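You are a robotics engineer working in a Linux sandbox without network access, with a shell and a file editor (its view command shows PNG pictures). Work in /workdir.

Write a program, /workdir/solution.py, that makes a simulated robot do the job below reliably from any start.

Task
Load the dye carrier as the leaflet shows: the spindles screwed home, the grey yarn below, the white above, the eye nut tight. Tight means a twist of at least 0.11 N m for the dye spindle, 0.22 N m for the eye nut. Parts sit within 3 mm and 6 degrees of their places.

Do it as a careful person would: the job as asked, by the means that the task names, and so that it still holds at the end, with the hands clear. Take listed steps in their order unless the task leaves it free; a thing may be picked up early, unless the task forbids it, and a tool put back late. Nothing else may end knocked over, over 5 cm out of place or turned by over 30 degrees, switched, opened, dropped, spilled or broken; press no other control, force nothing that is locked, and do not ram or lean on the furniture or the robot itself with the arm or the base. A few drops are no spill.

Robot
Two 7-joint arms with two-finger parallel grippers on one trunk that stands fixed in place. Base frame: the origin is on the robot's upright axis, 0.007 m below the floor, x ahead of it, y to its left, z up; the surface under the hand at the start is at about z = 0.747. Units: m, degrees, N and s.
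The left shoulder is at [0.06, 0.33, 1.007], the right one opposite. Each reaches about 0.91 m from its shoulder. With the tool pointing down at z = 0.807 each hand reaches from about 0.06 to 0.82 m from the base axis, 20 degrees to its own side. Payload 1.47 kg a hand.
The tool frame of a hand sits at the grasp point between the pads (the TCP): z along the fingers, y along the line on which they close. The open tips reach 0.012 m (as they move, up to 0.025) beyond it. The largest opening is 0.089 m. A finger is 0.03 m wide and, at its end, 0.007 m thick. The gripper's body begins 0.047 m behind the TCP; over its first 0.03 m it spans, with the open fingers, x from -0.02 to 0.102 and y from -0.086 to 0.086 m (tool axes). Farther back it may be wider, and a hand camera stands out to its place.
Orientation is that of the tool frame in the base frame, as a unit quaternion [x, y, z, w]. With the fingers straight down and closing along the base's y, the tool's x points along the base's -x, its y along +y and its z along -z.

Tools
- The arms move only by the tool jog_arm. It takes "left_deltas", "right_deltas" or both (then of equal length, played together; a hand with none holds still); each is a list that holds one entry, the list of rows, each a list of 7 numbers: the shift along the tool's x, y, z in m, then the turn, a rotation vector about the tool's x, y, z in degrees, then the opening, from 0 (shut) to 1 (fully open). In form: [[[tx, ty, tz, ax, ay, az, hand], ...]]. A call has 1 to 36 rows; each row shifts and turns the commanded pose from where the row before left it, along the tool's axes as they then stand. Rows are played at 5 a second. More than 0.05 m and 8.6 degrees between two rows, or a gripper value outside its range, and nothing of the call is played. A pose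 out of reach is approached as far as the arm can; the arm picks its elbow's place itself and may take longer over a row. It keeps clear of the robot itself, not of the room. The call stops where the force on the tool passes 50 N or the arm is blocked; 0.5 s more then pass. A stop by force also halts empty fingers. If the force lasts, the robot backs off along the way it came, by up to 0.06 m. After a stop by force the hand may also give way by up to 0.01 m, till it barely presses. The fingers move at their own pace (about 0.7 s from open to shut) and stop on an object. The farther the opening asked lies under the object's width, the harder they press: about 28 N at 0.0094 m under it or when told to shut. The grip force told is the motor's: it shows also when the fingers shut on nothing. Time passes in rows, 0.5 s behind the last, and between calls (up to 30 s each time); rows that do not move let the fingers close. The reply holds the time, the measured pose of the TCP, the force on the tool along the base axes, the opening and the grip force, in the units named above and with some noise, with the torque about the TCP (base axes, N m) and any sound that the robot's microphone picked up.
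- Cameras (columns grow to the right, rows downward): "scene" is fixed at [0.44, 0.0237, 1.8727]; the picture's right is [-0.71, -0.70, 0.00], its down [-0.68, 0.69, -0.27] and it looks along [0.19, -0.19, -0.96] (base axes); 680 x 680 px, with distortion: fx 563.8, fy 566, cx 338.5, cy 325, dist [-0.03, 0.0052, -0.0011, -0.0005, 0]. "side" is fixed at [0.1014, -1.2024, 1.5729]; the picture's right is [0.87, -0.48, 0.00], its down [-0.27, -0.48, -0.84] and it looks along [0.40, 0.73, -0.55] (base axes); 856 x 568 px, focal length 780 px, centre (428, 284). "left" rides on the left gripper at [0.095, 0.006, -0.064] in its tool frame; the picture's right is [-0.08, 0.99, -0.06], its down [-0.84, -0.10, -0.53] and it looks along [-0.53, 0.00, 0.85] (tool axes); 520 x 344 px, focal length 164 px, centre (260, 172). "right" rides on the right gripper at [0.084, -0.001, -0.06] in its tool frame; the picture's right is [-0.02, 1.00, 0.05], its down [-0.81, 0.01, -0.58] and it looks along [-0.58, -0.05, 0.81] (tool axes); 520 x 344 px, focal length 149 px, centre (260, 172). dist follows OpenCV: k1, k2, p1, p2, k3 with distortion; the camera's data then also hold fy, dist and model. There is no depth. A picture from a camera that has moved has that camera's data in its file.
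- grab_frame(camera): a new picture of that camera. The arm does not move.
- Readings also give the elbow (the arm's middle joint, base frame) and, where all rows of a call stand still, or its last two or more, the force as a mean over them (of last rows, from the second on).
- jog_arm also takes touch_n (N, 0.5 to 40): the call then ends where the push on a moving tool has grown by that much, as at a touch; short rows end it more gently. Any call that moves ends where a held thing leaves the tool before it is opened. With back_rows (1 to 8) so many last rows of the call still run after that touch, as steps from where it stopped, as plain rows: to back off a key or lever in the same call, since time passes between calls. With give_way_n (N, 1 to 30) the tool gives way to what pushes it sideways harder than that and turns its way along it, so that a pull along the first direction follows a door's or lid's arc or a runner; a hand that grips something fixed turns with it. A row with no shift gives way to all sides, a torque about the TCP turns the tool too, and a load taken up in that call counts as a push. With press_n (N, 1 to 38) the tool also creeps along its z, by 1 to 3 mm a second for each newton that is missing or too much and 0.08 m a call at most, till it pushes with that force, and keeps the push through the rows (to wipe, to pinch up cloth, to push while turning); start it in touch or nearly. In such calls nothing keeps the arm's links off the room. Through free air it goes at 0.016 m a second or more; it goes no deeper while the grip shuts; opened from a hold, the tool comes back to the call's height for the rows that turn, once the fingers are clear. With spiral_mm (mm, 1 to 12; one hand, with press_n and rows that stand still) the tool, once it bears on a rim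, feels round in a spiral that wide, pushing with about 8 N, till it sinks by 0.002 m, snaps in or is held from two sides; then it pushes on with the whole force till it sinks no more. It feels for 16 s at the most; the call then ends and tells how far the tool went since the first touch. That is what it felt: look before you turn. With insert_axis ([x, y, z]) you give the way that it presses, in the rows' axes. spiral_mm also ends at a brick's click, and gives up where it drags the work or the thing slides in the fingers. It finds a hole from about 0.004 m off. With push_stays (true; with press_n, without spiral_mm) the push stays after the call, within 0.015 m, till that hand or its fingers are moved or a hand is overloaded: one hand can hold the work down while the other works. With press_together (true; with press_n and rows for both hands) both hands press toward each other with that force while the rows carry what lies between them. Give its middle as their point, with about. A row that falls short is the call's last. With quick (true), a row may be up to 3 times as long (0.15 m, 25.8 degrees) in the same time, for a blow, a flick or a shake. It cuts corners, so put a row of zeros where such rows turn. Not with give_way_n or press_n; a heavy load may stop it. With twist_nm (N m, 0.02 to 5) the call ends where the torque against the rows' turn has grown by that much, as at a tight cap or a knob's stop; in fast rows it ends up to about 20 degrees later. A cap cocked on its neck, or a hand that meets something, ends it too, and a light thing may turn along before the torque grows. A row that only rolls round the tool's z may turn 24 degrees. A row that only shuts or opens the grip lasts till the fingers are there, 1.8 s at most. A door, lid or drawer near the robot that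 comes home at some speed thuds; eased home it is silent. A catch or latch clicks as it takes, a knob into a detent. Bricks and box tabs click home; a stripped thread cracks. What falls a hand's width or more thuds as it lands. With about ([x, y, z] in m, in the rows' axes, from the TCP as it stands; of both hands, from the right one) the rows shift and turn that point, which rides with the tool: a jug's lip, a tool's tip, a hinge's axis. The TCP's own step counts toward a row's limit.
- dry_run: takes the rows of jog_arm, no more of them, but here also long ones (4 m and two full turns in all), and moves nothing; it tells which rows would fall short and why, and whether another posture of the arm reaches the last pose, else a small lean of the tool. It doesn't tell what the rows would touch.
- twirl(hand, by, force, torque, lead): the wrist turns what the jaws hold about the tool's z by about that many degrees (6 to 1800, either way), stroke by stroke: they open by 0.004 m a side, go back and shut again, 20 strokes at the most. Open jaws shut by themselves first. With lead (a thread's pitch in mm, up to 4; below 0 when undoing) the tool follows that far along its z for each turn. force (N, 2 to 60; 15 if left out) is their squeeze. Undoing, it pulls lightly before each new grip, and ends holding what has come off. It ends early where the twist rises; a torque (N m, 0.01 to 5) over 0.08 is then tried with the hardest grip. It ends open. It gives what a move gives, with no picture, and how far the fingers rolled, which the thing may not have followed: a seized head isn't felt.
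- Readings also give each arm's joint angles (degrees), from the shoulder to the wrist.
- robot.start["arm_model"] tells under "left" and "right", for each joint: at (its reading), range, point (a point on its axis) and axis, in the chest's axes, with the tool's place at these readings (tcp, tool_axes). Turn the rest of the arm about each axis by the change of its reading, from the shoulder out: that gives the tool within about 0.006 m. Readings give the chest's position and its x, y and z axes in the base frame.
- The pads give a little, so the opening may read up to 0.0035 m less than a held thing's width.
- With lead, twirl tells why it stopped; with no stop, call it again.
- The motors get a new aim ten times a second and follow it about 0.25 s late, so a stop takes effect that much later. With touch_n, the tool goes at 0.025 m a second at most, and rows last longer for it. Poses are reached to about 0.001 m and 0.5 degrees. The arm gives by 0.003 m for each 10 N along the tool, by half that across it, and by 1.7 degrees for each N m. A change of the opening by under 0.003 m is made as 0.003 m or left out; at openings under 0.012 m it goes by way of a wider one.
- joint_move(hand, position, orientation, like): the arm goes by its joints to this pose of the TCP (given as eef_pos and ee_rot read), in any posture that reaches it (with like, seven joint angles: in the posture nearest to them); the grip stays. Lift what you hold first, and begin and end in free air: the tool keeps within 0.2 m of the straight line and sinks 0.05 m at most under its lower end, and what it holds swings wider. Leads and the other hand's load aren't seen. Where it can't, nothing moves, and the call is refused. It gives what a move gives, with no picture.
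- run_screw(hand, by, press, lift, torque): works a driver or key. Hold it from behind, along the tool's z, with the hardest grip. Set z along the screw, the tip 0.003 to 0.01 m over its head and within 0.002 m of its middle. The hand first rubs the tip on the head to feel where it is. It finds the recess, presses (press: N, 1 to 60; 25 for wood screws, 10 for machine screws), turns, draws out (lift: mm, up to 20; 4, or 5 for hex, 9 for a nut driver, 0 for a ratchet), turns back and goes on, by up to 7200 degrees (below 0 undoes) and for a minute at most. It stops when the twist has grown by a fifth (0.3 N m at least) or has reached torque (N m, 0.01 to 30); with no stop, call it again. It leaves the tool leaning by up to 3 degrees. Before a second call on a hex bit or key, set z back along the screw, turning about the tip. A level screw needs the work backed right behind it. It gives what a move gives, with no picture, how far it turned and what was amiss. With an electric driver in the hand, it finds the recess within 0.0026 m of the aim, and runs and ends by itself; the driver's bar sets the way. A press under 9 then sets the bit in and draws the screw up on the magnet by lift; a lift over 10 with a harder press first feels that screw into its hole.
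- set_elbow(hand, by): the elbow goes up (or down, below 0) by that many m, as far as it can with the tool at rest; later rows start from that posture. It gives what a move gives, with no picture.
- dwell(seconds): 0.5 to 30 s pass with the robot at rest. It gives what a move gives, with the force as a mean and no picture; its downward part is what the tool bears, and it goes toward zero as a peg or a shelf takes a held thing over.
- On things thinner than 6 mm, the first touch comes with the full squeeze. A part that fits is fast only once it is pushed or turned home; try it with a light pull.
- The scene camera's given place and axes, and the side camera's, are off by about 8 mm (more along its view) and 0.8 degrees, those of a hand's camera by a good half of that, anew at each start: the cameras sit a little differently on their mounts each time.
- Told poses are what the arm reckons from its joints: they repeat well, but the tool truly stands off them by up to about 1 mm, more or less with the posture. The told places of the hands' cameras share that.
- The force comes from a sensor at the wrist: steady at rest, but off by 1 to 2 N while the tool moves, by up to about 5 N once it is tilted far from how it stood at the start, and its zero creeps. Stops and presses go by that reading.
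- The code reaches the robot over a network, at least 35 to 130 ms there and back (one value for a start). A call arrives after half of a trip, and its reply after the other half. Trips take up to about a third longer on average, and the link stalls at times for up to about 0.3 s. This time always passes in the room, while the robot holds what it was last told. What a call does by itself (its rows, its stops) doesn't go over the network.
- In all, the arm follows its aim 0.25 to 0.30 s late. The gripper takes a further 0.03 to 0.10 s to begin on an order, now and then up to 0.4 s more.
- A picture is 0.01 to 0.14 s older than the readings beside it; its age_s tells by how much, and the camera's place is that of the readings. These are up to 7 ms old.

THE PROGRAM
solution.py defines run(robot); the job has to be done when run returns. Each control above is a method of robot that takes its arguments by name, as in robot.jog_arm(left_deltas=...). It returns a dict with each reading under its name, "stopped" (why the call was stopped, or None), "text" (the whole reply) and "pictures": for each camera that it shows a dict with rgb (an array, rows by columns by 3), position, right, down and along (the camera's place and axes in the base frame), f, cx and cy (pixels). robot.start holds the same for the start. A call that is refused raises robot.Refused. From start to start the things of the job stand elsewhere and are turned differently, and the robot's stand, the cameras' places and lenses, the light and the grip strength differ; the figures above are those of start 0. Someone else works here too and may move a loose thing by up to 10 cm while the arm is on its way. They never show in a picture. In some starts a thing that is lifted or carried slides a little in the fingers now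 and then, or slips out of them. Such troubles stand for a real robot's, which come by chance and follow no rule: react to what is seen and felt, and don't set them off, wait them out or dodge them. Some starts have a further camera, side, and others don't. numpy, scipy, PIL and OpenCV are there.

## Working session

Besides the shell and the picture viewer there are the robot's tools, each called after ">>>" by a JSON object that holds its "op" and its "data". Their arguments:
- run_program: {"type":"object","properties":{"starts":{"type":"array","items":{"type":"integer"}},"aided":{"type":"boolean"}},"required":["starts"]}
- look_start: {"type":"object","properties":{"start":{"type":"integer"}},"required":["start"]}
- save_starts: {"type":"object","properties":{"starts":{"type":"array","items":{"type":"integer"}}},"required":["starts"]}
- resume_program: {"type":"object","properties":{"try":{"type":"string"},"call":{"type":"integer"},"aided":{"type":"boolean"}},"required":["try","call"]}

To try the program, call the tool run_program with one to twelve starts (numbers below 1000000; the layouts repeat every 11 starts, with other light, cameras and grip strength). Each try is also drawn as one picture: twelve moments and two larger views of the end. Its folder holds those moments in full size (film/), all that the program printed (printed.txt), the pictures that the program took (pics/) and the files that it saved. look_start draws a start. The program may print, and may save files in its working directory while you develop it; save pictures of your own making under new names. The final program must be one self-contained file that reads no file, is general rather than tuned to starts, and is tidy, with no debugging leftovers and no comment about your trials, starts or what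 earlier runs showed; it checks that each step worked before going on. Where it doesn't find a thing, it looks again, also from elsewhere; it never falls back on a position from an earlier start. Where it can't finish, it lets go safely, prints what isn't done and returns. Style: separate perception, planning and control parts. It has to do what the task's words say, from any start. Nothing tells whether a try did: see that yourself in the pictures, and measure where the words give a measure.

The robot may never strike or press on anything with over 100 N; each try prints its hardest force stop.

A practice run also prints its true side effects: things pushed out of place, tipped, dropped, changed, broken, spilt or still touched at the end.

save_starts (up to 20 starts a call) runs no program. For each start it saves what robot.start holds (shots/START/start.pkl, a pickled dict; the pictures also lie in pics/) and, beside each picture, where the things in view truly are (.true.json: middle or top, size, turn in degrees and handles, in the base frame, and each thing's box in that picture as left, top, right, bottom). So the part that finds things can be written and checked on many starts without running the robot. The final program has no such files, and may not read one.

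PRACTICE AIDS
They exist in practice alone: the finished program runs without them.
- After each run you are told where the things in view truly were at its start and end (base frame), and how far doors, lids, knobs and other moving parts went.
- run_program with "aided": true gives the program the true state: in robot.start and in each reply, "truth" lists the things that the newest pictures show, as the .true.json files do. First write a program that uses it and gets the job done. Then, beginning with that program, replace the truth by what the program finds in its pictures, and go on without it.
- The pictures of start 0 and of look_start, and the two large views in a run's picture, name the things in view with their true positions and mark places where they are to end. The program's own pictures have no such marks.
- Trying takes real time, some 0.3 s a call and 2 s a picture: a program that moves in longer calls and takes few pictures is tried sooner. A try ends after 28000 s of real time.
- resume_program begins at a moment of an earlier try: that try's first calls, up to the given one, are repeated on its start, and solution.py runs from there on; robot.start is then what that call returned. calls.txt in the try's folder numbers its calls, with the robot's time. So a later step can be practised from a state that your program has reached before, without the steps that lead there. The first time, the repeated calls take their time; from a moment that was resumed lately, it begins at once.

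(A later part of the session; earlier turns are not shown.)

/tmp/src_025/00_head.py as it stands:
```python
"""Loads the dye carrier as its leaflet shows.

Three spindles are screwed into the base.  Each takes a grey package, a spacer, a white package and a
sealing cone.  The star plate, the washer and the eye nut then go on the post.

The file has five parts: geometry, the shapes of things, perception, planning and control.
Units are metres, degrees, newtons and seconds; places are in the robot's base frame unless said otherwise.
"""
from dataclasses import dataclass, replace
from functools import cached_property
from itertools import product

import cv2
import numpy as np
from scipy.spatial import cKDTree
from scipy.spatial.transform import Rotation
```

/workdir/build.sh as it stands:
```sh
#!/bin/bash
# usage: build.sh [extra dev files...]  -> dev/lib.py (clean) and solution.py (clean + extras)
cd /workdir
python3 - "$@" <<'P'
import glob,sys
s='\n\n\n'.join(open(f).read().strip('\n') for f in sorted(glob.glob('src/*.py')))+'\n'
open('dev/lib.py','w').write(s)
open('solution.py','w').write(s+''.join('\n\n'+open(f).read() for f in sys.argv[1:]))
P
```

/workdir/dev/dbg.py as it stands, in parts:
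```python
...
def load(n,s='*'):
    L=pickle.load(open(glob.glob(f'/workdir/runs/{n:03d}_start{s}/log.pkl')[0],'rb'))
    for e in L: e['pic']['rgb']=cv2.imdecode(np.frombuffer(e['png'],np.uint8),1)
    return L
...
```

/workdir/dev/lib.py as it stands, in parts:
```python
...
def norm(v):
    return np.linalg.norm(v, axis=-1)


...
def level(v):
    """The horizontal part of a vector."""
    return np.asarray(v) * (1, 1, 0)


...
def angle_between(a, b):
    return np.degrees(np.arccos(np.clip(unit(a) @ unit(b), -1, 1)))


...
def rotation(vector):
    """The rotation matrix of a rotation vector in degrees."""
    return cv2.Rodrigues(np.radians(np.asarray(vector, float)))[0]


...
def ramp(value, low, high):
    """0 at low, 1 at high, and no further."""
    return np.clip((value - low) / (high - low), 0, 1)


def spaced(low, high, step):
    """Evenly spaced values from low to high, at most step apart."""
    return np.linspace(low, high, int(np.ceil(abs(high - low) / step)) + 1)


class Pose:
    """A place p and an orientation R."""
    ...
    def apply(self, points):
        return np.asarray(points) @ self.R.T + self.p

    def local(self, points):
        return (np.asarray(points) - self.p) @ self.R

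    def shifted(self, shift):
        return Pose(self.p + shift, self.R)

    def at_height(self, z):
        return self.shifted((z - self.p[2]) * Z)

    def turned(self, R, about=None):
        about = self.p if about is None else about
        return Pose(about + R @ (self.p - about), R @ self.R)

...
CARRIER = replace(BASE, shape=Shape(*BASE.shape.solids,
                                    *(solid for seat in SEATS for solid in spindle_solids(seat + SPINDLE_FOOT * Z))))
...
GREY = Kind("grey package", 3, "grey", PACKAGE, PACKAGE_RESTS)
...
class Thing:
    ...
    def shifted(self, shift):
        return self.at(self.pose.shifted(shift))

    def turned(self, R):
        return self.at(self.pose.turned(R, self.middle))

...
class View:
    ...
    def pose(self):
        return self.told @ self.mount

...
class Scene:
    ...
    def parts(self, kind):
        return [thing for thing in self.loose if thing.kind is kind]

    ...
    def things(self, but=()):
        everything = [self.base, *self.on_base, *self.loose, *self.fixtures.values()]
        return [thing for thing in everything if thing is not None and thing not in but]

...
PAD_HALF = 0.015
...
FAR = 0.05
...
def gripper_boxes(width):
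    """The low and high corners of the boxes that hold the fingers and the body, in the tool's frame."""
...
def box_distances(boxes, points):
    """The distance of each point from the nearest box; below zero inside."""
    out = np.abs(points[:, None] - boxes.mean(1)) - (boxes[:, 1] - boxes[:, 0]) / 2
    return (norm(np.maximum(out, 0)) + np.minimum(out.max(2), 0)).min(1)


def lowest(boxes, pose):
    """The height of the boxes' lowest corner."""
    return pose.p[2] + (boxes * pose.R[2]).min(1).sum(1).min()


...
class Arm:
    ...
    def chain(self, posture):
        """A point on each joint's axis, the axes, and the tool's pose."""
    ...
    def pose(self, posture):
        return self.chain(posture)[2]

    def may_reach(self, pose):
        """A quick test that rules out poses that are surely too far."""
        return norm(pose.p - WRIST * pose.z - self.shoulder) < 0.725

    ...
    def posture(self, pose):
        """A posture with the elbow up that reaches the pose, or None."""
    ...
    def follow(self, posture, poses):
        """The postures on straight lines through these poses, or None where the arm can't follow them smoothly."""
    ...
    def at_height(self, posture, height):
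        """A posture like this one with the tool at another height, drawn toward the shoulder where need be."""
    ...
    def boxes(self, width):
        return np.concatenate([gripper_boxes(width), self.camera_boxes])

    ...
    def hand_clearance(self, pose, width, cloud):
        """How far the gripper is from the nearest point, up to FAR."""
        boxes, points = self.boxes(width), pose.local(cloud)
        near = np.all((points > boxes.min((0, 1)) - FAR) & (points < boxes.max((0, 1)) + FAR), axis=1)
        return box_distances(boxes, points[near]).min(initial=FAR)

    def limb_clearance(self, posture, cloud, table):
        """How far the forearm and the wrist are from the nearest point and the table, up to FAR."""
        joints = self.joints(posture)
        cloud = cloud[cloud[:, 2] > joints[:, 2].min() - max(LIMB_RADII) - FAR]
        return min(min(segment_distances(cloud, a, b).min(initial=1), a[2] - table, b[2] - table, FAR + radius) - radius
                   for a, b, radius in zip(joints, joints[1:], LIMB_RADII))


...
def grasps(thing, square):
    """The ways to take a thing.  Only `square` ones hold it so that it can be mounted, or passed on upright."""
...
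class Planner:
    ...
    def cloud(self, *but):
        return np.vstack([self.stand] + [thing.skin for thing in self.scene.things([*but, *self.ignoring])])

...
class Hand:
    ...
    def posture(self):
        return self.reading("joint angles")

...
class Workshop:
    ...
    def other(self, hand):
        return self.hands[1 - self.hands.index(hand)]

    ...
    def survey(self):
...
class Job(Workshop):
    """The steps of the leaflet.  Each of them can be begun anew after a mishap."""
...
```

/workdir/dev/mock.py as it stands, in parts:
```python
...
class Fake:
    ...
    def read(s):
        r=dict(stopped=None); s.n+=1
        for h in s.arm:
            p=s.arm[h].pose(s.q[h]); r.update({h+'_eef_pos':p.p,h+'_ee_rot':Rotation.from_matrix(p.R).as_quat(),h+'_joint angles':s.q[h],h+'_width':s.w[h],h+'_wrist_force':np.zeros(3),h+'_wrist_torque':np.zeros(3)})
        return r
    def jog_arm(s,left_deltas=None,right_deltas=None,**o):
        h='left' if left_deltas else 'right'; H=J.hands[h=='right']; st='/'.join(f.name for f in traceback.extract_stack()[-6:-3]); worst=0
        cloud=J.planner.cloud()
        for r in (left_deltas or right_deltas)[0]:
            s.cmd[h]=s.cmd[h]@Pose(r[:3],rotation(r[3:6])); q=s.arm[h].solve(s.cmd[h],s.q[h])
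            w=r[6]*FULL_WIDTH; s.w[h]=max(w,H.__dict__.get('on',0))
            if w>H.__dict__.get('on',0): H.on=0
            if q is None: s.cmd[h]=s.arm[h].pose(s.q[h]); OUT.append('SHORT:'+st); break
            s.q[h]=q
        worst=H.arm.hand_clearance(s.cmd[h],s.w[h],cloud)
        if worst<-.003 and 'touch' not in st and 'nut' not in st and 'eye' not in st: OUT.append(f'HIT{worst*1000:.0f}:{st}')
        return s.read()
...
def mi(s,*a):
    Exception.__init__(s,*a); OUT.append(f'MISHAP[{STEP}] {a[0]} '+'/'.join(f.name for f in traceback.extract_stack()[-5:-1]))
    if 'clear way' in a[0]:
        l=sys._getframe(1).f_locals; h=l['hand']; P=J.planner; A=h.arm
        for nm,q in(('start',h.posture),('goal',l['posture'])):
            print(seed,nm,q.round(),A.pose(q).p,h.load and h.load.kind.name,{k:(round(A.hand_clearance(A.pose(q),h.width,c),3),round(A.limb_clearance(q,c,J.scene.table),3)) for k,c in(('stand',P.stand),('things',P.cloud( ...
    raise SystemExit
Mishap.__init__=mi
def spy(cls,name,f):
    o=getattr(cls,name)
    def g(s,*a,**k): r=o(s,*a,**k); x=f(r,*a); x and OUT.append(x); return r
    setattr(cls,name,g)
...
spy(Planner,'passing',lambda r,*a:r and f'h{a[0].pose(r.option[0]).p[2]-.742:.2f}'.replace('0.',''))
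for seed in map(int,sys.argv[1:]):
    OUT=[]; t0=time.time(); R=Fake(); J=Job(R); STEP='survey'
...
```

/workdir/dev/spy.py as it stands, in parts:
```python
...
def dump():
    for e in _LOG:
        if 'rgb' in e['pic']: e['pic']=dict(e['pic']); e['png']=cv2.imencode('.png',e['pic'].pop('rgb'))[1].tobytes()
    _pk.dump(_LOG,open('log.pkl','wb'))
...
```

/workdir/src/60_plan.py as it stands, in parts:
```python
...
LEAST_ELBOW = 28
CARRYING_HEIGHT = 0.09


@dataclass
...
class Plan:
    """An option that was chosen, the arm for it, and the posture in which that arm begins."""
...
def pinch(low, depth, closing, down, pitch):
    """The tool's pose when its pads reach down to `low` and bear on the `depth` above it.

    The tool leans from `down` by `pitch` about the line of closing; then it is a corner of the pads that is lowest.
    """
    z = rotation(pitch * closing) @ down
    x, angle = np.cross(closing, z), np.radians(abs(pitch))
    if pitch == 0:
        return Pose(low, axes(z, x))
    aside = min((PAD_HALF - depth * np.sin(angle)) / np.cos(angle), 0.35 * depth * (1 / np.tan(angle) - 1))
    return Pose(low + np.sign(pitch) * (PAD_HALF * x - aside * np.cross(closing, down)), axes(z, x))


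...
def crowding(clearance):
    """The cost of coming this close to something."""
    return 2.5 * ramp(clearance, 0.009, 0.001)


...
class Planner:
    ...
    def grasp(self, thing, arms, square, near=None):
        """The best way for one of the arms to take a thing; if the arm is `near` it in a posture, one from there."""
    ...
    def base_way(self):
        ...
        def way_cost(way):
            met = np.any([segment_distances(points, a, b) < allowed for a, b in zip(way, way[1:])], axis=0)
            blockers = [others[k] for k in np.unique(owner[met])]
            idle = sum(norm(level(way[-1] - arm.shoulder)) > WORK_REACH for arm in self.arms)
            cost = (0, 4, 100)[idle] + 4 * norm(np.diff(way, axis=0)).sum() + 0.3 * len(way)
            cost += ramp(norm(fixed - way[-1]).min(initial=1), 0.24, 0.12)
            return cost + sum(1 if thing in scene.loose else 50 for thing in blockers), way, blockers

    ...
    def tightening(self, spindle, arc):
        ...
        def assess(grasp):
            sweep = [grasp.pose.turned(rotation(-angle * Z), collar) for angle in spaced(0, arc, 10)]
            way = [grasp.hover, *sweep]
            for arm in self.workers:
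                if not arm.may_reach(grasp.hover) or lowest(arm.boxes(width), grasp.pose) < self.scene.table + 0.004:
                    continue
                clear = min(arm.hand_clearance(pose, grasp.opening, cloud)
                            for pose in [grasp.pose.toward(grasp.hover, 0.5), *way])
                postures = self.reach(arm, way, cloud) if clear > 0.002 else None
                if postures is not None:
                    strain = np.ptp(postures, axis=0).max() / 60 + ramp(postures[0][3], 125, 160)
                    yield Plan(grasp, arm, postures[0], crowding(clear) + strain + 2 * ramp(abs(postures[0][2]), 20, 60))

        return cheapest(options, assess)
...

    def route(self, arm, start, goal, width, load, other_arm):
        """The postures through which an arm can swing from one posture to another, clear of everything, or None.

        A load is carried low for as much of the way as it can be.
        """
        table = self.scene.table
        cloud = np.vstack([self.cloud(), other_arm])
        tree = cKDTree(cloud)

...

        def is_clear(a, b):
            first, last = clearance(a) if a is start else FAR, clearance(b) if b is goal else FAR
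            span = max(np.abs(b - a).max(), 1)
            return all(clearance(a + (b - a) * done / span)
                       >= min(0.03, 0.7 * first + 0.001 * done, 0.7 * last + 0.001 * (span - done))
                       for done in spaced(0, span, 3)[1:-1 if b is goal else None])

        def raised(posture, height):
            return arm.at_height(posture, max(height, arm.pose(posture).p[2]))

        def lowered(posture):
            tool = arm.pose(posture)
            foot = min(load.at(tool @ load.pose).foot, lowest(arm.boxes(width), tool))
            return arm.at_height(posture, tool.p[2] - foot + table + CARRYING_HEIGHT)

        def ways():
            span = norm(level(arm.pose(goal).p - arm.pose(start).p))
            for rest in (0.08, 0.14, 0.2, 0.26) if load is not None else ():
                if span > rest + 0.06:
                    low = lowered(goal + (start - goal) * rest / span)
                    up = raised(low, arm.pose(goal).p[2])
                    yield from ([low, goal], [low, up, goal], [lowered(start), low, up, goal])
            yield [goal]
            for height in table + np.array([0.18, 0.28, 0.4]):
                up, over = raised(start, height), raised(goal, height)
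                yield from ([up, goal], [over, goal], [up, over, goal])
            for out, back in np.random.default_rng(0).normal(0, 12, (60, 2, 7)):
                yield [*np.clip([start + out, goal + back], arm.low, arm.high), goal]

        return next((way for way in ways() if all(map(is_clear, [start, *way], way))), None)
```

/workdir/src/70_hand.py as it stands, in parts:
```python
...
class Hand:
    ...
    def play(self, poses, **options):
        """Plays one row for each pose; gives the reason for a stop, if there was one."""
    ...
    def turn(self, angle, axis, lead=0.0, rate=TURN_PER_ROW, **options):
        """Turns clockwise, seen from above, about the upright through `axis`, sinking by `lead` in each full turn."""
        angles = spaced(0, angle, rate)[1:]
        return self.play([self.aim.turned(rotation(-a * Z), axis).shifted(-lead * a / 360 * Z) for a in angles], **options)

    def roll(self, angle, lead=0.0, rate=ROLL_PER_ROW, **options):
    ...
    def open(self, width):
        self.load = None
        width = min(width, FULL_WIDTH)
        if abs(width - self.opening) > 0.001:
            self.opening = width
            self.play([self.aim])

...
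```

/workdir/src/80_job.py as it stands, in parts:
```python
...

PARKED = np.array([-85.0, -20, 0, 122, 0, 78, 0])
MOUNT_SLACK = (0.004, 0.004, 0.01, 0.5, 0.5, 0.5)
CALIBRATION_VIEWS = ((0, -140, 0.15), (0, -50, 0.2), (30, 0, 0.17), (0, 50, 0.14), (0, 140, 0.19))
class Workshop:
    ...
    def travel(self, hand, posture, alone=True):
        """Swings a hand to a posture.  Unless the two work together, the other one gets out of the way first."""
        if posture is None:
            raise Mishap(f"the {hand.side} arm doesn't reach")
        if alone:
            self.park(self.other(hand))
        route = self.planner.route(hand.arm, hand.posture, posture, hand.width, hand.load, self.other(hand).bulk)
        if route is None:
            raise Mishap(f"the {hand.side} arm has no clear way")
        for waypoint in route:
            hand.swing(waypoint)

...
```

```bash
cd /workdir && python3 - <<'E'
from dev.sub import sub
sub('dev/mock.py',("""    raise SystemExit
Mishap""","""        for ht in(.18,.28,.4):
            up=A.at_height(h.posture,J.scene.table+ht); print('up',up.round(),A.pose(up).p)
            for a,b in((h.posture,up),(up,l['posture'])):
                for k,c in(('stand',P.stand),('things',P.cloud()[len(P.stand):]),('other',J.other(h).bulk)):
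                    v=[(int(1000*A.hand_clearance(A.pose(q),h.width,c)),int(1000*A.limb_clearance(q,c,J.scene.table))) for q in np.linspace(a,b,14)]
                    if np.min(v)<30: print('  ',k,v)
    raise SystemExit
Mishap"""))
E
./mk 3 5 5 | head -40
```

```text
3 start [ 63.   3.  -4. 139. -83.  41. -52.] [0.3952 0.0199 0.8768] None {'stand': ((0.05), 0.05), 'things': ((0.023), 0.05), 'other': ((0.05), 0.05)}
3 goal [-85. -20.   0. 122.   0.  78.   0.] [ 0.0926 -0.7047  1.0581] None {'stand': ((0.05), 0.05), 'things': ((0.05), 0.05), 'other': ((0.05), 0.05)}
up [ 64.  -3.  -4. 139. -76.  43. -61.] [0.3952 0.0199 0.922 ]
   things [(23, 50), (23, 50), (23, 50), (22, 50), (23, 50), (24, 50), (25, 50), (26, 50), (26, 50), (26, 50), (26, 50), (26, 50), (27, 50), (28, 50)]
   things [(28, 50), (37, 50), (50, 50), (50, 50), (50, 50), (50, 50), (50, 50), (50, 50), (50, 50), (50, 50), (50, 50), (50, 50), (50, 50), (50, 50)]
up [ 65. -13.  -4. 135. -63.  50. -79.] [0.3952 0.0199 1.022 ]
   things [(23, 50), (21, 50), (22, 50), (21, 50), (23, 50), (28, 50), (34, 50), (40, 50), (48, 50), (50, 50), (50, 50), (50, 50), (50, 50), (50, 50)]
up [ 68. -18.  -4. 122. -53.  62. -96.] [0.3952 0.0199 1.142 ]
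   things [(23, 50), (19, 50), (16, 50), (22, 50), (35, 50), (50, 50), (50, 50), (50, 50), (50, 50), (50, 50), (50, 50), (50, 50), (50, 50), (50, 50)]
3 3s 37 w2 B(0.44,0.08) B(0.44,0.02) MISHAP[the base within reach] the right arm has no clear way look_from/travel/park/travel
5 start [ 58.  18.  -5. 121. -69.  43. -60.] [0.4712 0.0469 0.8621] None {'stand': ((0.05), 0.05), 'things': ((0.024), 0.05), 'other': ((0.05), 0.05)}
5 goal [-85. -20.   0. 122.   0.  78.   0.] [ 0.0926 -0.7047  1.0581] None {'stand': ((0.05), 0.05), 'things': ((0.05), 0.05), 'other': ((0.05), 0.05)}
up [ 59.  12.  -4. 120. -63.  47. -69.] [0.4712 0.0469 0.922 ]
   things [(23, 50), (23, 50), (23, 50), (23, 50), (22, 50), (22, 50), (22, 50), (22, 50), (22, 50), (22, 50), (22, 50), (23, 50), (24, 50), (26, 50)]
   things [(26, 50), (-3, 50), (26, 50), (50, 50), (50, 50), (50, 50), (50, 50), (50, 50), (50, 50), (50, 50), (50, 50), (50, 50), (50, 50), (50, 50)]
up [ 60.   4.  -4. 115. -54.  55. -82.] [0.4712 0.0469 1.022 ]
   things [(23, 50), (21, 50), (19, 50), (17, 50), (17, 50), (22, 50), (29, 50), (36, 50), (44, 50), (50, 50), (50, 50), (50, 50), (50, 50), (50, 50)]
up [ 62.   0.  -4. 101. -47.  67. -96.] [0.4712 0.0469 1.142 ]
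   things [(23, 50), (16, 50), (10, 50), (16, 50), (28, 50), (45, 50), (50, 50), (50, 50), (50, 50), (50, 50), (50, 50), (50, 50), (50, 50), (50, 50)]
5 8s 144 w2 sh:pack/br B(0.54,-0.02) h20 MISHAP[spindle 2 started] the right arm has no clear way look_from/travel/park/travel
5 start [ 58.  18.  -5. 121. -69.  43. -60.] [0.4712 0.0469 0.8621] None {'stand': ((0.05), 0.05), 'things': ((0.024), 0.05), 'other': ((0.05), 0.05)}
5 goal [-85. -20.   0. 122.   0.  78.   0.] [ 0.0926 -0.7047  1.0581] None {'stand': ((0.05), 0.05), 'things': ((0.05), 0.05), 'other': ((0.05), 0.05)}
up [ 59.  12.  -4. 120. -63.  47. -69.] [0.4712 0.0469 0.922 ]
   things [(23, 50), (23, 50), (23, 50), (23, 50), (22, 50), (22, 50), (22, 50), (22, 50), (22, 50), (22, 50), (22, 50), (23, 50), (24, 50), (26, 50)]
   things [(26, 50), (-3, 50), (26, 50), (50, 50), (50, 50), (50, 50), (50, 50), (50, 50), (50, 50), (50, 50), (50, 50), (50, 50), (50, 50), (50, 50)]
up [ 60.   4.  -4. 115. -54.  55. -82.] [0.4712 0.0469 1.022 ]
   things [(23, 50), (21, 50), (19, 50), (17, 50), (17, 50), (22, 50), (29, 50), (36, 50), (44, 50), (50, 50), (50, 50), (50, 50), (50, 50), (50, 50)]
up [ 62.   0.  -4. 101. -47.  67. -96.] [0.4712 0.0469 1.142 ]
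   things [(23, 50), (16, 50), (10, 50), (16, 50), (28, 50), (45, 50), (50, 50), (50, 50), (50, 50), (50, 50), (50, 50), (50, 50), (50, 50), (50, 50)]
5 8s 144 w2 sh:pack/br B(0.54,-0.02) h20 MISHAP[spindle 2 started] the right arm has no clear way look_from/travel/park/travel
```

```bash
cd /workdir && python3 - <<'E'
from dev.sub import sub
sub('src/60_plan.py',("""        def is_clear(a, b):
""","""        def is_clear(a, b, margin):
"""),(">= min(0.03, 0.7 * first",">= min(margin, 0.7 * first"),
("""        def lowered(posture):""","""        def backed(posture):
            tool = arm.pose(posture)
            return (arm.follow(posture, [tool.shifted(-0.04 * tool.z)]) or [posture + 0])[-1]

        def lowered(posture):"""),
("""                yield from ([up, goal], [over, goal], [up, over, goal])
""","""                yield from ([up, goal], [over, goal], [up, over, goal])
                yield [backed(start), raised(backed(start), height), raised(backed(goal), height), backed(goal), goal]
"""),
("""        return next((way for way in ways() if all(map(is_clear, [start, *way], way))), None)""",
"""        return next((way for margin in (0.03, 0.015) for way in ways()
                     if all(is_clear(a, b, margin) for a, b in zip([start, *way], way))), None)"""),
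("""            cost = (0, 4, 100)[idle] + 4 * norm(np.diff(way, axis=0)).sum() + 0.3 * len(way)
            cost += ramp(norm(fixed - way[-1]).min(initial=1), 0.24, 0.12)
""","""            legs = norm(np.diff(way, axis=0))
            cost = (0, 4, 100)[idle] + 4 * legs.sum() + 0.5 * np.count_nonzero(legs)
            cost += ramp(norm(fixed - way[-1]).min(initial=1), 0.2, 0.11) + 0.4 * ramp(way[-1][0], 0.5, 0.44)
"""),
("""                    strain = np.ptp(postures, axis=0).max() / 60 + ramp(postures[0][3], 125, 160)
                    yield Plan(grasp, arm, postures[0], crowding(clear) + strain + 2 * ramp(abs(postures[0][2]), 20, 60))
""","""                    strain = ramp(postures[0][3], 125, 160) + 2 * ramp(abs(postures[0][2]), 20, 60)
                    yield Plan(grasp, arm, postures[0], crowding(clear) + strain + np.ptp(postures, axis=0).max() / 60)
"""))
sub('src/70_hand.py',("""        angles = spaced(0, angle, rate)[1:]
        return self.play([self.aim.turned(rotation(-a * Z), axis).shifted(-lead * a / 360 * Z) for a in angles], **options)
""","""        return self.play([self.aim.turned(rotation(-done * Z), axis).shifted(-lead * done / 360 * Z)
                          for done in spaced(0, angle, rate)[1:]], **options)
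"""),("""        angles = spaced(0, angle, rate)[1:]
        return self.play([self.aim @ Pose(lead * a / 360 * Z, rotation(a * Z)) for a in angles], **options)
""","""        return self.play([self.aim @ Pose(lead * done / 360 * Z, rotation(done * Z))
                          for done in spaced(0, angle, rate)[1:]], **options)
"""))
sub('dev/mock.py',("""        for ht in(.18,.28,.4):""","""        for ht in():"""),("    raise SystemExit\nMishap","    pickle.dump([(t.kind.name,t.kind is CARRIER,t.pose.p,t.pose.R,t.scale) for t in J.scene.things()],open(f'/tmp/mock_{seed}.pkl','wb'))\n    raise SystemExit\nMishap"))
E
cat > /tmp/d1.py <<'E'
import sys; sys.argv=['x']
exec(open('/workdir/dev/mock.py').read())
seed=1; OUT=[]; R=Fake(); J=Job(R); STEP=''; J.survey(); P=J.planner
for t in J.scene.things(): print(t.kind.name,t.middle,[round(float(norm(level(t.middle-a.shoulder))),3) for a in J.arms])
for t in J.scene.parts(GREY):
    p=P.grasp(t,J.arms,False); print(t.middle,p and (p.cost,p.option.pose.z))
E
python3 /tmp/d1.py; python3 - <<'E'
import json,glob
for s in (1,12,23,34):
    T=json.load(open(glob.glob(f'/workdir/shots/{s}/pics/*scene.true.json')[0]))
    T=T if isinstance(T,list) else T.get('things',T)
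    print([(t['centre']) for t in T if 'grey' in t['name'] or 'leaf' in t['name']])
E
```

```text
carrier base [0.679  0.078  0.8268] [0.668, 0.741]
package spacer [ 0.743  -0.3725  0.7462] [0.98, 0.684]
package spacer [ 0.7613 -0.0889  0.7462] [0.817, 0.742]
thick washer [0.6876 0.5667 0.7458] [0.671, 1.095]
package spacer [0.6679 0.4502 0.7462] [0.62, 0.989]
white package [ 0.6036 -0.1561  0.7636] [0.729, 0.571]
grey package [0.8571 0.1555 0.7636] [0.816, 0.933]
grey package [0.861  0.0036 0.7636] [0.865, 0.868]
grey package [ 0.4666 -0.0155  0.7636] [0.534, 0.514]
white package [0.5414 0.4694 0.7636] [0.501, 0.933]
white package [0.7594 0.45   0.7636] [0.71, 1.048]
star plate [ 0.7309 -0.3147  0.7591] [0.93, 0.671]
sealing cone [ 0.5625 -0.1112  0.7481] [0.669, 0.548]
sealing cone [ 0.6061 -0.2976  0.7481] [0.832, 0.547]
sealing cone [0.5051 0.249  0.7481] [0.452, 0.73]
dye spindle [0.5553 0.3206 0.7542] [0.495, 0.818]
dye spindle [0.5131 0.1178 0.7542] [0.5, 0.637]
dye spindle [0.6369 0.4522 0.7542] [0.59, 0.972]
eye nut [ 0.7487 -0.1892  0.7523] [0.862, 0.703]
leaflet [1.0045 0.1065 0.8808] [0.97, 1.041]
rack [0.7236 0.2649 0.7534] [0.667, 0.891]
block [ 0.7582 -0.3079  0.749 ] [0.946, 0.699]
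[0.8571 0.1555 0.7636] (np.float64(3.4188685874223808), array([ 0.4924, -0.0868, -0.866 ]))
[0.861  0.0036 0.7636] None
[ 0.4666 -0.0155  0.7636] (np.float64(0.2627748252331109), array([ 0.,  0., -1.]))
[[0.857, 0.155, 0.769], [0.469, -0.014, 0.769], [0.859, 0.005, 0.769]]
[[0.857, 0.155, 0.769], [0.469, -0.014, 0.769], [0.859, 0.005, 0.769]]
[[0.857, 0.155, 0.769], [0.469, -0.014, 0.769], [0.859, 0.005, 0.769]]
[[0.857, 0.155, 0.769], [0.469, -0.014, 0.769], [0.859, 0.005, 0.769]]
```

```bash
cd /workdir && cat >> /tmp/d1.py <<'E'
t=J.scene.parts(GREY)[1]; A=J.arms[0]
print([(q,round(float(norm(A.chain(np.array([0,0,0,q,0,0,0.]))[0][5]-A.shoulder)),4)) for q in(0,10,15,20,25,28,35,45)],A.low,A.high)
cloud=P.cloud(t)
for A in J.arms:
  for g in grasps(t,False):
    if g.opening-g.width<.01 or angle_between(level(g.pose.z),level(t.middle-A.shoulder))>6 or g.pose.z[2]<-.8: continue
    q=A.posture(g.hover); f=q is not None and A.follow(q,[g.hover,g.pose,g.pose.shifted(.015*Z)])
    print(g.pose.z,round(g.pose.x[2],2),(g.pose.p-t.middle).round(3),A.may_reach(g.pose),q is not None,f and (round(min(x[3] for x in f)),round(min(A.limb_clearance(x,cloud,.742) for x in f),3)),round(A.hand_clearance(g.pose,g.opening,cloud),3),round(lowest(A.boxes(g.width),g.pose)-.742,3),round(box_distances(gripper_boxes(g.width), g.pose.local(t.skin)).min(),4))
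E
./build.sh; python3 /tmp/d1.py | tail -n +26 | sed 's/np.float64//g'
```

```text
[(0, 0.636), (10, 0.6447), (15, 0.6473), (20, 0.6486), (25, 0.6487), (28, 0.6482), (35, 0.6452), (45, 0.6369)] [-170. -111. -170.    2. -170.  -90. -169.] [170. 113. 170. 176. 170. 173. 169.]
[ 0.5785 -0.2106 -0.788 ] -0.62 [ 0.002 -0.001  0.019] True True None -0.011 0.003 0.0
[ 0.676  -0.246  -0.6947] -0.72 [ 0.005 -0.002  0.016] True True None -0.019 -0.018 0.0
[ 0.7602 -0.2767 -0.5878] -0.81 [ 0.011 -0.004  0.013] True True None -0.021 -0.039 0.0
[ 0.5785 -0.2106 -0.788 ] 0.62 [ 0.002 -0.001  0.019] True True None 0.037 0.014 0.0
[ 0.676  -0.246  -0.6947] 0.72 [ 0.005 -0.002  0.016] True True None 0.034 0.011 0.0
[ 0.7602 -0.2767 -0.5878] 0.81 [ 0.011 -0.004  0.013] True True None 0.029 0.009 0.0
[ 0.5785  0.2106 -0.788 ] -0.62 [0.002 0.001 0.019] True True None 0.004 0.007 0.0
[ 0.676   0.246  -0.6947] -0.72 [0.005 0.002 0.016] True True None 0.004 -0.013 0.0
[ 0.7602  0.2767 -0.5878] -0.81 [0.011 0.004 0.013] True True None 0.004 -0.032 0.0
[ 0.5785  0.2106 -0.788 ] 0.62 [0.002 0.001 0.019] True True None 0.036 0.014 0.0
[ 0.676   0.246  -0.6947] 0.72 [0.005 0.002 0.016] True True None 0.033 0.011 0.0
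[ 0.7602  0.2767 -0.5878] 0.81 [0.011 0.004 0.013] True True None 0.028 0.009 0.0
```

```bash
cd /workdir && python3 - <<'E'
from dev.sub import sub
sub('src/60_plan.py',("min((PAD_HALF - depth * np.sin(angle)) / np.cos(angle),","min((PAD_HALF - depth / 2 * np.sin(angle)) / np.cos(angle),"))
E
./mk 0 10
```

```text
1 44s 635 w2 sh:spin/br B(0.44,0.12) h20x2 h26x3 sh:pack/fex2 sh:spac/fe HIT-4:g/wr/turn
0 47s 645 w2 B(0.48,-0.06) h20x2 h34x2 sh:spin/fe sh:cone/fex2 sh:plat/fe HIT-3:g/wr/turn
3 47s 630 w2 B(0.48,0.08) h20x4 sh:pack/fex2 sh:spac/fe HIT-4:g/wr/turn
2 53s 639 w2 B(0.54,0.00) h26x2 sh:spin/fex2 h20 sh:pack/ma sh:pack/fe sh:spac/fe sh:plat/fe HIT-3:wr/grip/so HIT-3:g/wr/turn
4 42s 614 w2 h20x4 sh:pack/fe sh:cone/fe sh:wash/fe HIT-3:wr/grip/so HIT-3:g/wr/turn
5 46s 677 w2 sh:pack/br B(0.54,-0.02) h20x4 sh:spac/fex2 sh:pack/fe sh:cone/fe sh:plat/fe sh:nut/fe HIT-3:wr/grip/so HIT-3:g/wr/turn
6 46s 644 w2 sh:pack/br sh:spin/br B(0.48,0.08) h26x3 sh:pack/fe sh:spac/fe sh:plat/fe h20 HIT-3:wr/grip/so HIT-3:g/wr/turn
7 61s 672 w2 sh:pack/br sh:spin/br B(0.48,-0.08) h20x3 sh:pack/ma sh:spin/fe h26 sh:pack/fex2 sh:plat/ma sh:spac/fe HIT-3:wr/grip/so HIT-3:g/wr/turn
8 66s 696 w2 sh:spac/br sh:pack/brx2 sh:cone/br B(0.67,-0.19) B(0.44,-0.12) h20x3 sh:spin/fex2 sh:plat/fe h26 HIT-4:wr/grip/so HIT-3:g/wr/turn
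9 67s 670 w2 sh:pack/brx2 B(0.46,-0.10) h20x3 sh:pack/ma sh:spin/fe sh:pack/fe sh:spac/fe sh:cone/fe sh:wash/fe h26 HIT-4:wr/grip/so HIT-3:g/wr/turn
10 start [ 74.  48.  -4.  87. -54.  93. 140.] [ 0.4176 -0.0664  0.8406] None {'stand': ((0.05), (0.012)), 'things': ((0.035), 0.05), 'other': ((0.05), 0.05)}
10 goal [ -3.  59.   1.  55.  12.  45. -30.] [0.8465 0.3295 0.8458] None {'stand': ((0.05), 0.05), 'things': ((0.05), 0.05), 'other': ((0.05), 0.05)}
10 22s 245 w2 sh:wash/br sh:pack/br B(0.50,-0.06) sh:spin/fex2 h20x2 MISHAP[spindle 3 started] the left arm has no clear way shift/pick/look_from/travel
```

```bash
cd /workdir && python3 - <<'E'
from dev.sub import sub
sub('dev/mock.py',("""        for ht in():""","""        for ht in(.18,.28,.4)*('V' in os.environ):"""))
E
V=1 ./mk 10 | head -30
```

```text
10 start [ 74.  48.  -4.  87. -54.  93. 140.] [ 0.4176 -0.0664  0.8406] None {'stand': ((0.05), (0.012)), 'things': ((0.035), 0.05), 'other': ((0.05), 0.05)}
10 goal [ -3.  59.   1.  55.  12.  45. -30.] [0.8465 0.3295 0.8458] None {'stand': ((0.05), 0.05), 'things': ((0.05), 0.05), 'other': ((0.05), 0.05)}
up [ 74.  40.  -4.  87. -54.  98. 134.] [ 0.4176 -0.0664  0.922 ]
   stand [(50, 12), (50, 12), (50, 12), (50, 11), (50, 12), (50, 12), (50, 12), (50, 12), (50, 12), (50, 11), (50, 11), (50, 11), (50, 11), (50, 10)]
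   stand [(50, 10), (50, 41), (50, 50), (50, 50), (50, 50), (50, 50), (50, 50), (50, 50), (50, 50), (50, 50), (50, 50), (50, 50), (50, 50), (50, 50)]
   things [(43, 50), (7, 50), (-3, 50), (-8, 50), (-15, 32), (-16, 25), (-10, 28), (28, 50), (36, 50), (26, 50), (30, 50), (41, 50), (34, 50), (50, 50)]
up [ 75.  32.  -4.  84. -56. 105. 125.] [ 0.4176 -0.0664  1.022 ]
   stand [(50, 12), (50, 11), (50, 11), (50, 12), (50, 11), (50, 10), (50, 10), (50, 10), (50, 10), (50, 10), (50, 9), (50, 8), (50, 8), (50, 9)]
   stand [(50, 9), (50, 39), (50, 50), (50, 50), (50, 50), (50, 50), (50, 50), (50, 50), (50, 50), (50, 50), (50, 50), (50, 50), (50, 50), (50, 50)]
   things [(50, 50), (50, 50), (13, 50), (8, 50), (-7, 50), (-3, 50), (12, 50), (38, 50), (50, 50), (50, 50), (50, 50), (50, 50), (37, 50), (50, 50)]
up [ 76.  29.  -4.  72. -61. 113. 112.] [ 0.4176 -0.0664  1.142 ]
   stand [(50, 12), (50, 11), (50, 11), (50, 10), (50, 9), (50, 9), (50, 9), (50, 7), (50, 7), (50, 7), (50, 5), (50, 5), (50, 5), (50, 3)]
   stand [(50, 3), (50, 36), (50, 50), (50, 50), (50, 50), (50, 50), (50, 50), (50, 50), (50, 50), (50, 50), (50, 50), (50, 50), (50, 50), (50, 50)]
10 21s 245 w2 sh:wash/br sh:pack/br B(0.50,-0.06) sh:spin/fex2 h20x2 MISHAP[spindle 3 started] the left arm has no clear way shift/pick/look_from/travel
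```

```bash
cd /workdir && python3 - <<'E'
s=open('src/60_plan.py').read()
i=s.index("    def route(self")
s=s[:i].rstrip()+'''


class Router:
    """Finds the postures through which an arm can swing, clear of everything, with its hand as it is."""

    def __init__(self, arm, width, load, cloud, table):
        self.arm, self.width, self.load, self.cloud, self.table = arm, width, load, cloud, table
        self.tree = cKDTree(cloud)

    def clearance(self, posture):
        arm, pose = self.arm, self.arm.pose(posture)
        clear = min(arm.hand_clearance(pose, self.width, self.cloud), lowest(arm.boxes(self.width), pose) - self.table,
                    arm.limb_clearance(posture, self.cloud, self.table))
        if self.load is None:
            return clear
        skin = pose.apply(self.load.skin[::5])
        return min(clear, self.tree.query(skin, distance_upper_bound=FAR)[0].min(), skin[:, 2].min() - self.table)

    def is_clear(self, a, b, margin):
        """Whether a leg keeps the margin, but for its ends, which may lie closer to things."""
        first, last, span = self.clearance(a), self.clearance(b), max(np.abs(b - a).max(), 1)
        return all(self.clearance(a + (b - a) * done / span)
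                   >= min(margin, 0.7 * first + 0.001 * done, 0.7 * last + 0.001 * (span - done))
                   for done in spaced(0, span, 3)[1:-1])

    def lowered(self, posture):
        tool = self.arm.pose(posture)
        foot = min(self.load.at(tool @ self.load.pose).foot, lowest(self.arm.boxes(self.width), tool))
        return self.arm.at_height(posture, tool.p[2] - foot + self.table + CARRYING_HEIGHT)

    def low_way(self, start, goal, margin):
        """A way on which the load stays low for as long as it can, so that it won't fall far; or None."""
        end = self.arm.pose(goal).p
        span = norm(level(end - self.arm.pose(start).p))
        for rest in np.arange(0.08, min(span - 0.06, 0.3), 0.06):
            low = self.lowered(goal + (start - goal) * rest / span)
            up = self.arm.at_height(low, max(end[2], self.arm.pose(low).p[2]))
            for stops in ([low], [low, up], [self.lowered(start), low, up]):
                if min(map(self.clearance, stops)) > margin and \\
                        all(self.is_clear(a, b, margin) for a, b in zip([start, *stops], [*stops, goal])):
                    return [*stops, goal]
        return None

    def exits(self, posture):
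        """Postures with the tool drawn back from this one, or raised."""
        tool = self.arm.pose(posture)
        back = (self.arm.follow(posture, [tool.shifted(-0.04 * tool.z)]) or [posture])[-1]
        heights = [height for height in self.table + np.array([0.18, 0.28, 0.4]) if height > tool.p[2]]
        return [back] + [self.arm.at_height(under, height) for under, height in product((posture, back), heights)]

    def shortest(self, start, goal, stops, margin):
        """The shortest clear way by any of these stops, or None.  A leg is tested when it comes into question."""
        stops = np.array([start, goal, *(stop for stop in stops if self.clearance(stop) > margin)])
        lengths, tested = norm(stops[:, None] - stops) + 30, set()
        while True:
            onward, legs, at = dijkstra(lengths, indices=1, return_predecessors=True)[1], [], 0
            if onward[0] < 0:
                return None
            while at != 1:
                legs.append((at, onward[at]))
                at = onward[at]
            for a, b in legs:
                if (a, b) not in tested and not self.is_clear(stops[a], stops[b], margin):
                    lengths[a, b] = lengths[b, a] = np.inf
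                    break
                tested.add((a, b))
            else:
                return [stops[b] for _, b in legs]

    def route(self, start, goal):
        """A way with room to spare if there is one, else a roundabout and closer one, else None."""
        way = self.load and self.low_way(start, goal, 0.03) or self.shortest(start, goal, [], 0.03)
        if way:
            return way
        stops = self.exits(start) + self.exits(goal)
        stops += [np.array([end[0], *PARKED[1:6], end[6]]) for end in (start, (start + goal) / 2, goal)]
        scattered = np.random.default_rng(0).normal(np.tile([start, goal, *stops], (3, 1)), 12)
        return (self.shortest(start, goal, stops, 0.03)
                or self.shortest(start, goal, [*stops, *np.clip(scattered, self.arm.low, self.arm.high)], 0.015))
'''
s=s.replace("CARRYING_HEIGHT = 0.09\n","CARRYING_HEIGHT = 0.09\nPARKED = np.array([-85.0, -20, 0, 122, 0, 78, 0])\n")
open('src/60_plan.py','w').write(s)
from dev.sub import sub
sub('src/00_head.py',("from scipy.spatial import cKDTree","from scipy.sparse.csgraph import dijkstra\nfrom scipy.spatial import cKDTree"))
sub('src/80_job.py',("PARKED = np.array([-85.0, -20, 0, 122, 0, 78, 0])\n",""),
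("""        route = self.planner.route(hand.arm, hand.posture, posture, hand.width, hand.load, self.other(hand).bulk)
""","""        cloud = np.vstack([self.planner.cloud(), self.other(hand).bulk])
        route = Router(hand.arm, hand.width, hand.load, cloud, self.scene.table).route(hand.posture, posture)
"""))
sub('dev/mock.py',("and 'eye' not in st","and 'eye' not in st and 'wr' not in st"),("for seed in map(int","spy(Router,'shortest',lambda r,a,b,s,m:m<.02 and 'TIGHT')\nfor seed in map(int"))
E
./mk 7 26
```

```text
Still running in the background as job /tmp/bash_jobs.1000/c7912b35fa85 (pid 6174).
```

```bash
sleep 60; cat /tmp/bash_jobs.1000/c7912b35fa85/stdout; ps aux | grep mock.py | head
```

```text
agent     6184  0.0  0.0   3528  2368 ?        S    15:42   0:00 xargs -P2 -n1 python3 dev/mock.py
agent     6226  0.0  0.0   4320  2636 ?        S    15:53   0:00 grep mock.py
```

```bash
sleep 35; cat /tmp/bash_jobs.1000/c7912b35fa85/stdout
```

```text
7 65s 659 w2 sh:pack/br sh:spin/br B(0.48,-0.08) h20x3 sh:pack/ma TIGHTx3 sh:spin/fe h26 sh:pack/fex2 sh:plat/ma sh:spac/fe
8 72s 674 w2 sh:spac/br sh:pack/brx2 sh:cone/br B(0.67,-0.19) B(0.44,-0.12) h20x3 sh:spin/fex2 sh:plat/fe h26
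10 56s 640 w2 sh:wash/br sh:pack/br B(0.50,-0.06) sh:spin/fex3 h20x3 TIGHTx2 sh:pack/fe sh:spac/fe h34
9 68s 650 w2 sh:pack/brx2 B(0.46,-0.10) h20x3 sh:pack/ma TIGHTx2 sh:spin/fe sh:pack/fe sh:spac/fe sh:cone/fe sh:wash/fe h26
11 48s 622 w2 sh:pack/br B(0.56,0.00) h20x4 sh:spin/fe sh:pack/fe sh:cone/fe sh:plat/fe sh:wash/fe
12 45s 688 w2 sh:spin/br B(0.52,-0.04) h20x3 sh:spin/fe sh:pack/fex4 sh:spac/fe sh:plat/ma sh:cone/fe h34
14 46s 602 w2 B(0.54,0.02) h20x4 TIGHT sh:spin/fe sh:cone/fe sh:plat/fe
13 63s 712 w2 sh:pack/brx2 B(0.56,0.00) h20x4 sh:spin/fex2 sh:spac/fe sh:cone/fex3 sh:plat/fe sh:nut/fe
15 57s 663 w2 sh:pack/br B(0.50,0.06) h20x2 h26x2 TIGHT sh:spin/fe sh:pack/fe sh:spac/fex2 sh:cone/fe sh:plat/fe
16 48s 623 w1 h20x4 sh:pack/ma sh:spin/fe sh:pack/fe sh:cone/fe sh:plat/fe sh:nut/fe
17 47s 557 w2 h20x4 TIGHTx2 sh:plat/fe
19 50s 661 w2 sh:pack/br sh:cone/br B(0.50,-0.06) h20x3 sh:spin/fex2 sh:spac/fe sh:pack/fe sh:cone/fe sh:plat/fe h34
18 138s 663 w2 sh:pack/br B(0.50,-0.02) h26x2 h20 sh:pack/fex2 sh:plat/ma sh:spac/fe sh:wash/fe sh:nut/fe h34
20 55s 649 w2 sh:spin/br sh:pack/br B(0.50,-0.06) h20x4 sh:pack/fe sh:spac/fex2 sh:plat/fe
21 58s 669 w2 sh:spin/brx2 B(0.50,0.06) h20x4 TIGHTx3 sh:spin/fe sh:pack/fe sh:spac/fe sh:cone/fe sh:plat/fe sh:nut/fe
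22 74s 675 w1 h20x4 sh:pack/ma sh:pack/fex2 sh:spac/fe sh:cone/fex2 TIGHT sh:plat/fe sh:nut/fe
23 60s 672 w2 B(0.62,-0.06) B(0.52,-0.02) h26x2 sh:pack/ma sh:spin/fe h34x2 sh:pack/fe sh:cone/fe sh:plat/fe sh:wash/fe
24 105s 617 w2 B(0.56,0.00) h20x4 sh:cone/fe TIGHT sh:plat/fe sh:wash/fe sh:nut/fe
25 85s 589 w2 B(0.44,-0.12) h20x3 TIGHT sh:pack/ma sh:plat/fe sh:nut/fe h26
26 56s 622 w2 sh:pack/br sh:cone/br B(0.44,-0.12) h26x2 h20x2 sh:pack/ma sh:plat/fe
```

```bash
cd /workdir && cp -r src /tmp/src_026 && ./go 'MAX_MISHAPS=6'
```

```text
(no output)
```

>>> {"op": "run_program", "data": {"starts": [12,14,19], "aided": true}}

```text
start 12: the program ran to its end; ended at 1737 s after 1056 calls; force stops 0; side effects: none; picture: runs/026_start12/film.png
truly, at the start (base frame, m): carrier base middle [0.679, 0.078, 0.832], turned -87.0 degrees; grey trial package middle [0.857, 0.155, 0.769], turned 122.0 degrees; white trial package middle [0.606, -0.154, 0.769], turned 158.0 degrees; package spacer middle [0.762, -0.087, 0.751], turned 91.0 degrees; sealing cone middle [0.564, -0.11, 0.753], turned 33.0 degrees; grey trial package middle [0.469, -0.014, 0.769], turned 55.0 degrees; white trial package middle [0.542, 0.464, 0.769], turned 20.0 degrees; package spacer middle [0.667, 0.449, 0.751], turned -115.0 degrees; sealing cone middle [0.507, 0.249, 0.753], turned -17.0 degrees; grey trial package middle [0.859, 0.005, 0.769], turned 30.0 degrees; white trial package middle [0.758, 0.445, 0.769], turned 83.0 degrees; package spacer middle [0.745, -0.369, 0.751], turned 69.0 degrees; sealing cone middle [0.608, -0.296, 0.753], turned 32.0 degrees; star plate middle [0.746, -0.316, 0.764], turned -111.0 degrees; thick washer middle [0.685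, 0.562, 0.751], turned 177.0 degrees; dye spindle middle [0.636, 0.446, 0.763], turned 127.0 degrees
truly, at the end (base frame, m): carrier base middle [0.544, 0.028, 0.832], turned -92.0 degrees; grey trial package middle [0.516, 0.079, 0.805], turned 74.0 degrees; white trial package middle [0.602, 0.026, 0.857], turned 135.0 degrees; package spacer middle [0.513, -0.021, 0.831], turned -20.0 degrees; sealing cone middle [0.517, 0.08, 0.884], turned 13.0 degrees; grey trial package middle [0.602, 0.026, 0.805], turned 41.0 degrees; white trial package middle [0.517, 0.079, 0.857], turned -62.0 degrees; package spacer middle [0.602, 0.026, 0.831], turned -157.0 degrees; sealing cone middle [0.602, 0.026, 0.884], turned -39.0 degrees; grey trial package middle [0.512, -0.021, 0.805], turned -158.0 degrees; white trial package middle [0.513, -0.021, 0.857], turned -9.0 degrees; package spacer middle [0.516, 0.081, 0.831], turned 94.0 degrees; sealing cone middle [0.512, -0.022, 0.884], turned 90.0 degrees; star plate middle [0.559, 0.027, 0.894], turned -93.0 degrees; thick washer middle [0.544, 0.028, 0.9], turned 74.0 degrees; dye spindle middle [0.513, -0.021, 0.833], turned -27.0 degrees
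Trouble: the grey package slipped out of the right hand.
Trouble: the grey package slipped out of the left hand.
Trouble: the eye nut stands 3 mm too high.
Trouble: the eye nut stands 3 mm too high.
Trouble: the eye nut stands 3 mm too high.
^^^^^^^^^^^^^^^^^^^^^^^^^^^^
SystemError: dev stop: ('the eye nut stands 3 mm too high',)

start 14: the program ran to its end; ended at 1562 s after 927 calls; force stops 0; side effects: none; picture: runs/026_start14/film.png
truly, at the start (base frame, m): carrier base middle [0.65, 0.069, 0.822], turned -84.0 degrees; grey trial package middle [0.796, 0.371, 0.757], turned 17.0 degrees; white trial package middle [0.67, -0.073, 0.757], turned -1.0 degrees; package spacer middle [0.541, 0.46, 0.74], turned -104.0 degrees; sealing cone middle [0.532, -0.136, 0.742], turned -12.0 degrees; grey trial package middle [0.742, -0.112, 0.757], turned 103.0 degrees; white trial package middle [0.782, 0.072, 0.757], turned -146.0 degrees; package spacer middle [0.546, -0.054, 0.74], turned -77.0 degrees; sealing cone middle [0.615, -0.341, 0.742], turned -57.0 degrees; grey trial package middle [0.427, 0.221, 0.757], turned 167.0 degrees; white trial package middle [0.503, 0.277, 0.757], turned 145.0 degrees; package spacer middle [0.779, 0.161, 0.74], turned -62.0 degrees; sealing cone middle [0.642, -0.453, 0.742], turned -26.0 degrees; star plate middle [0.753, -0.323, 0.752], turned -83.0 degrees; thick washer middle [0.596, 0.325, 0.739], turned 109.0 degrees; dye spindle middle [0.584, 0.464, 0.747], turned -166.0 degrees
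truly, at the end (base frame, m): carrier base middle [0.489, 0.073, 0.822], turned -81.0 degrees; grey trial package middle [0.468, 0.018, 0.794], turned -66.0 degrees; white trial package middle [0.452, 0.119, 0.846], turned 72.0 degrees; package spacer middle [0.548, 0.083, 0.82], turned -107.0 degrees; sealing cone middle [0.548, 0.083, 0.875], turned -33.0 degrees; grey trial package middle [0.548, 0.082, 0.794], turned 91.0 degrees; white trial package middle [0.468, 0.018, 0.846], turned 155.0 degrees; package spacer middle [0.452, 0.12, 0.82], turned 61.0 degrees; sealing cone middle [0.453, 0.12, 0.875], turned 32.0 degrees; grey trial package middle [0.453, 0.119, 0.794], turned -72.0 degrees; white trial package middle [0.548, 0.082, 0.846], turned 153.0 degrees; package spacer middle [0.468, 0.017, 0.82], turned -124.0 degrees; sealing cone middle [0.468, 0.017, 0.875], turned 13.0 degrees; star plate middle [0.504, 0.075, 0.884], turned -81.0 degrees; thick washer middle [0.49, 0.073, 0.89], turned 101.0 degrees; dye spindle middle [0.468, 0.018, 0.823], turned 51.0 degrees
Trouble: the base doesn't slide.
Trouble: the left hand shut to 30 mm, not on 15 mm.
Trouble: the dye spindle slipped out of the left hand.
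Trouble: the right fingers came down on something.
Trouble: the package spacer slipped out of the left hand.
^^^^^^^^^^^^^^^^^^^^^^^^^^^^
SystemError: dev stop: ('the eye nut stands 4 mm too high',)

start 19: the program ran to its end; ended at 590 s after 275 calls; force stops 0; side effects: none; picture: runs/026_start19/film.png
truly, at the start (base frame, m): carrier base middle [0.746, -0.149, 0.829], turned 71.0 degrees; grey trial package middle [0.72, 0.11, 0.758], turned 21.0 degrees; white trial package middle [0.505, 0.253, 0.758], turned -178.0 degrees; package spacer middle [0.622, -0.542, 0.739], turned -11.0 degrees; sealing cone middle [0.715, -0.313, 0.741], turned 105.0 degrees; grey trial package middle [0.52, -0.118, 0.758], turned -110.0 degrees; white trial package middle [0.448, -0.066, 0.758], turned -58.0 degrees; package spacer middle [0.722, 0.202, 0.739], turned 25.0 degrees; sealing cone middle [0.47, 0.148, 0.741], turned -61.0 degrees; grey trial package middle [0.566, -0.468, 0.758], turned 67.0 degrees; white trial package middle [0.622, -0.363, 0.758], turned 77.0 degrees; package spacer middle [0.557, -0.217, 0.739], turned -118.0 degrees; sealing cone middle [0.602, 0.089, 0.741], turned 86.0 degrees; star plate middle [0.803, -0.557, 0.751], turned -87.0 degrees; thick washer middle [0.714, -0.393, 0.738], turned -141.0 degrees; dye spindle middle [0.83, 0.171, 0.747], turned 177.0 degrees
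truly, at the end (base frame, m): carrier base middle [0.488, -0.076, 0.829], turned 28.0 degrees; grey trial package middle [0.72, 0.11, 0.758], turned 21.0 degrees; white trial package middle [0.505, 0.253, 0.758], turned -178.0 degrees; package spacer middle [0.622, -0.542, 0.739], turned -11.0 degrees; sealing cone middle [0.715, -0.313, 0.741], turned 105.0 degrees; grey trial package middle [0.479, -0.305, 0.758], turned -131.0 degrees; white trial package middle [0.459, -0.423, 0.758], turned -105.0 degrees; package spacer middle [0.722, 0.202, 0.739], turned 25.0 degrees; sealing cone middle [0.47, 0.148, 0.741], turned -61.0 degrees; grey trial package middle [0.566, -0.468, 0.758], turned 67.0 degrees; white trial package middle [0.622, -0.363, 0.758], turned 77.0 degrees; package spacer middle [0.512, -0.237, 0.739], turned -49.0 degrees; sealing cone middle [0.602, 0.089, 0.741], turned 86.0 degrees; star plate middle [0.803, -0.557, 0.751], turned -87.0 degrees; thick washer middle [0.714, -0.393, 0.738], turned -141.0 degrees; dye spindle middle [0.553, -0.078, 0.836], turned -175.0 degrees
Trouble: the right hand shut to 42 mm, not on 56 mm.
Trouble: the base doesn't slide.
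Trouble: the base doesn't slide.
Trouble: the base doesn't slide.
Trouble: the base doesn't slide.
^^^^^^^^^^^^^^^^^^^^^^^^
SystemError: dev stop: ('the dye spindle stands 7 mm too high',)
```

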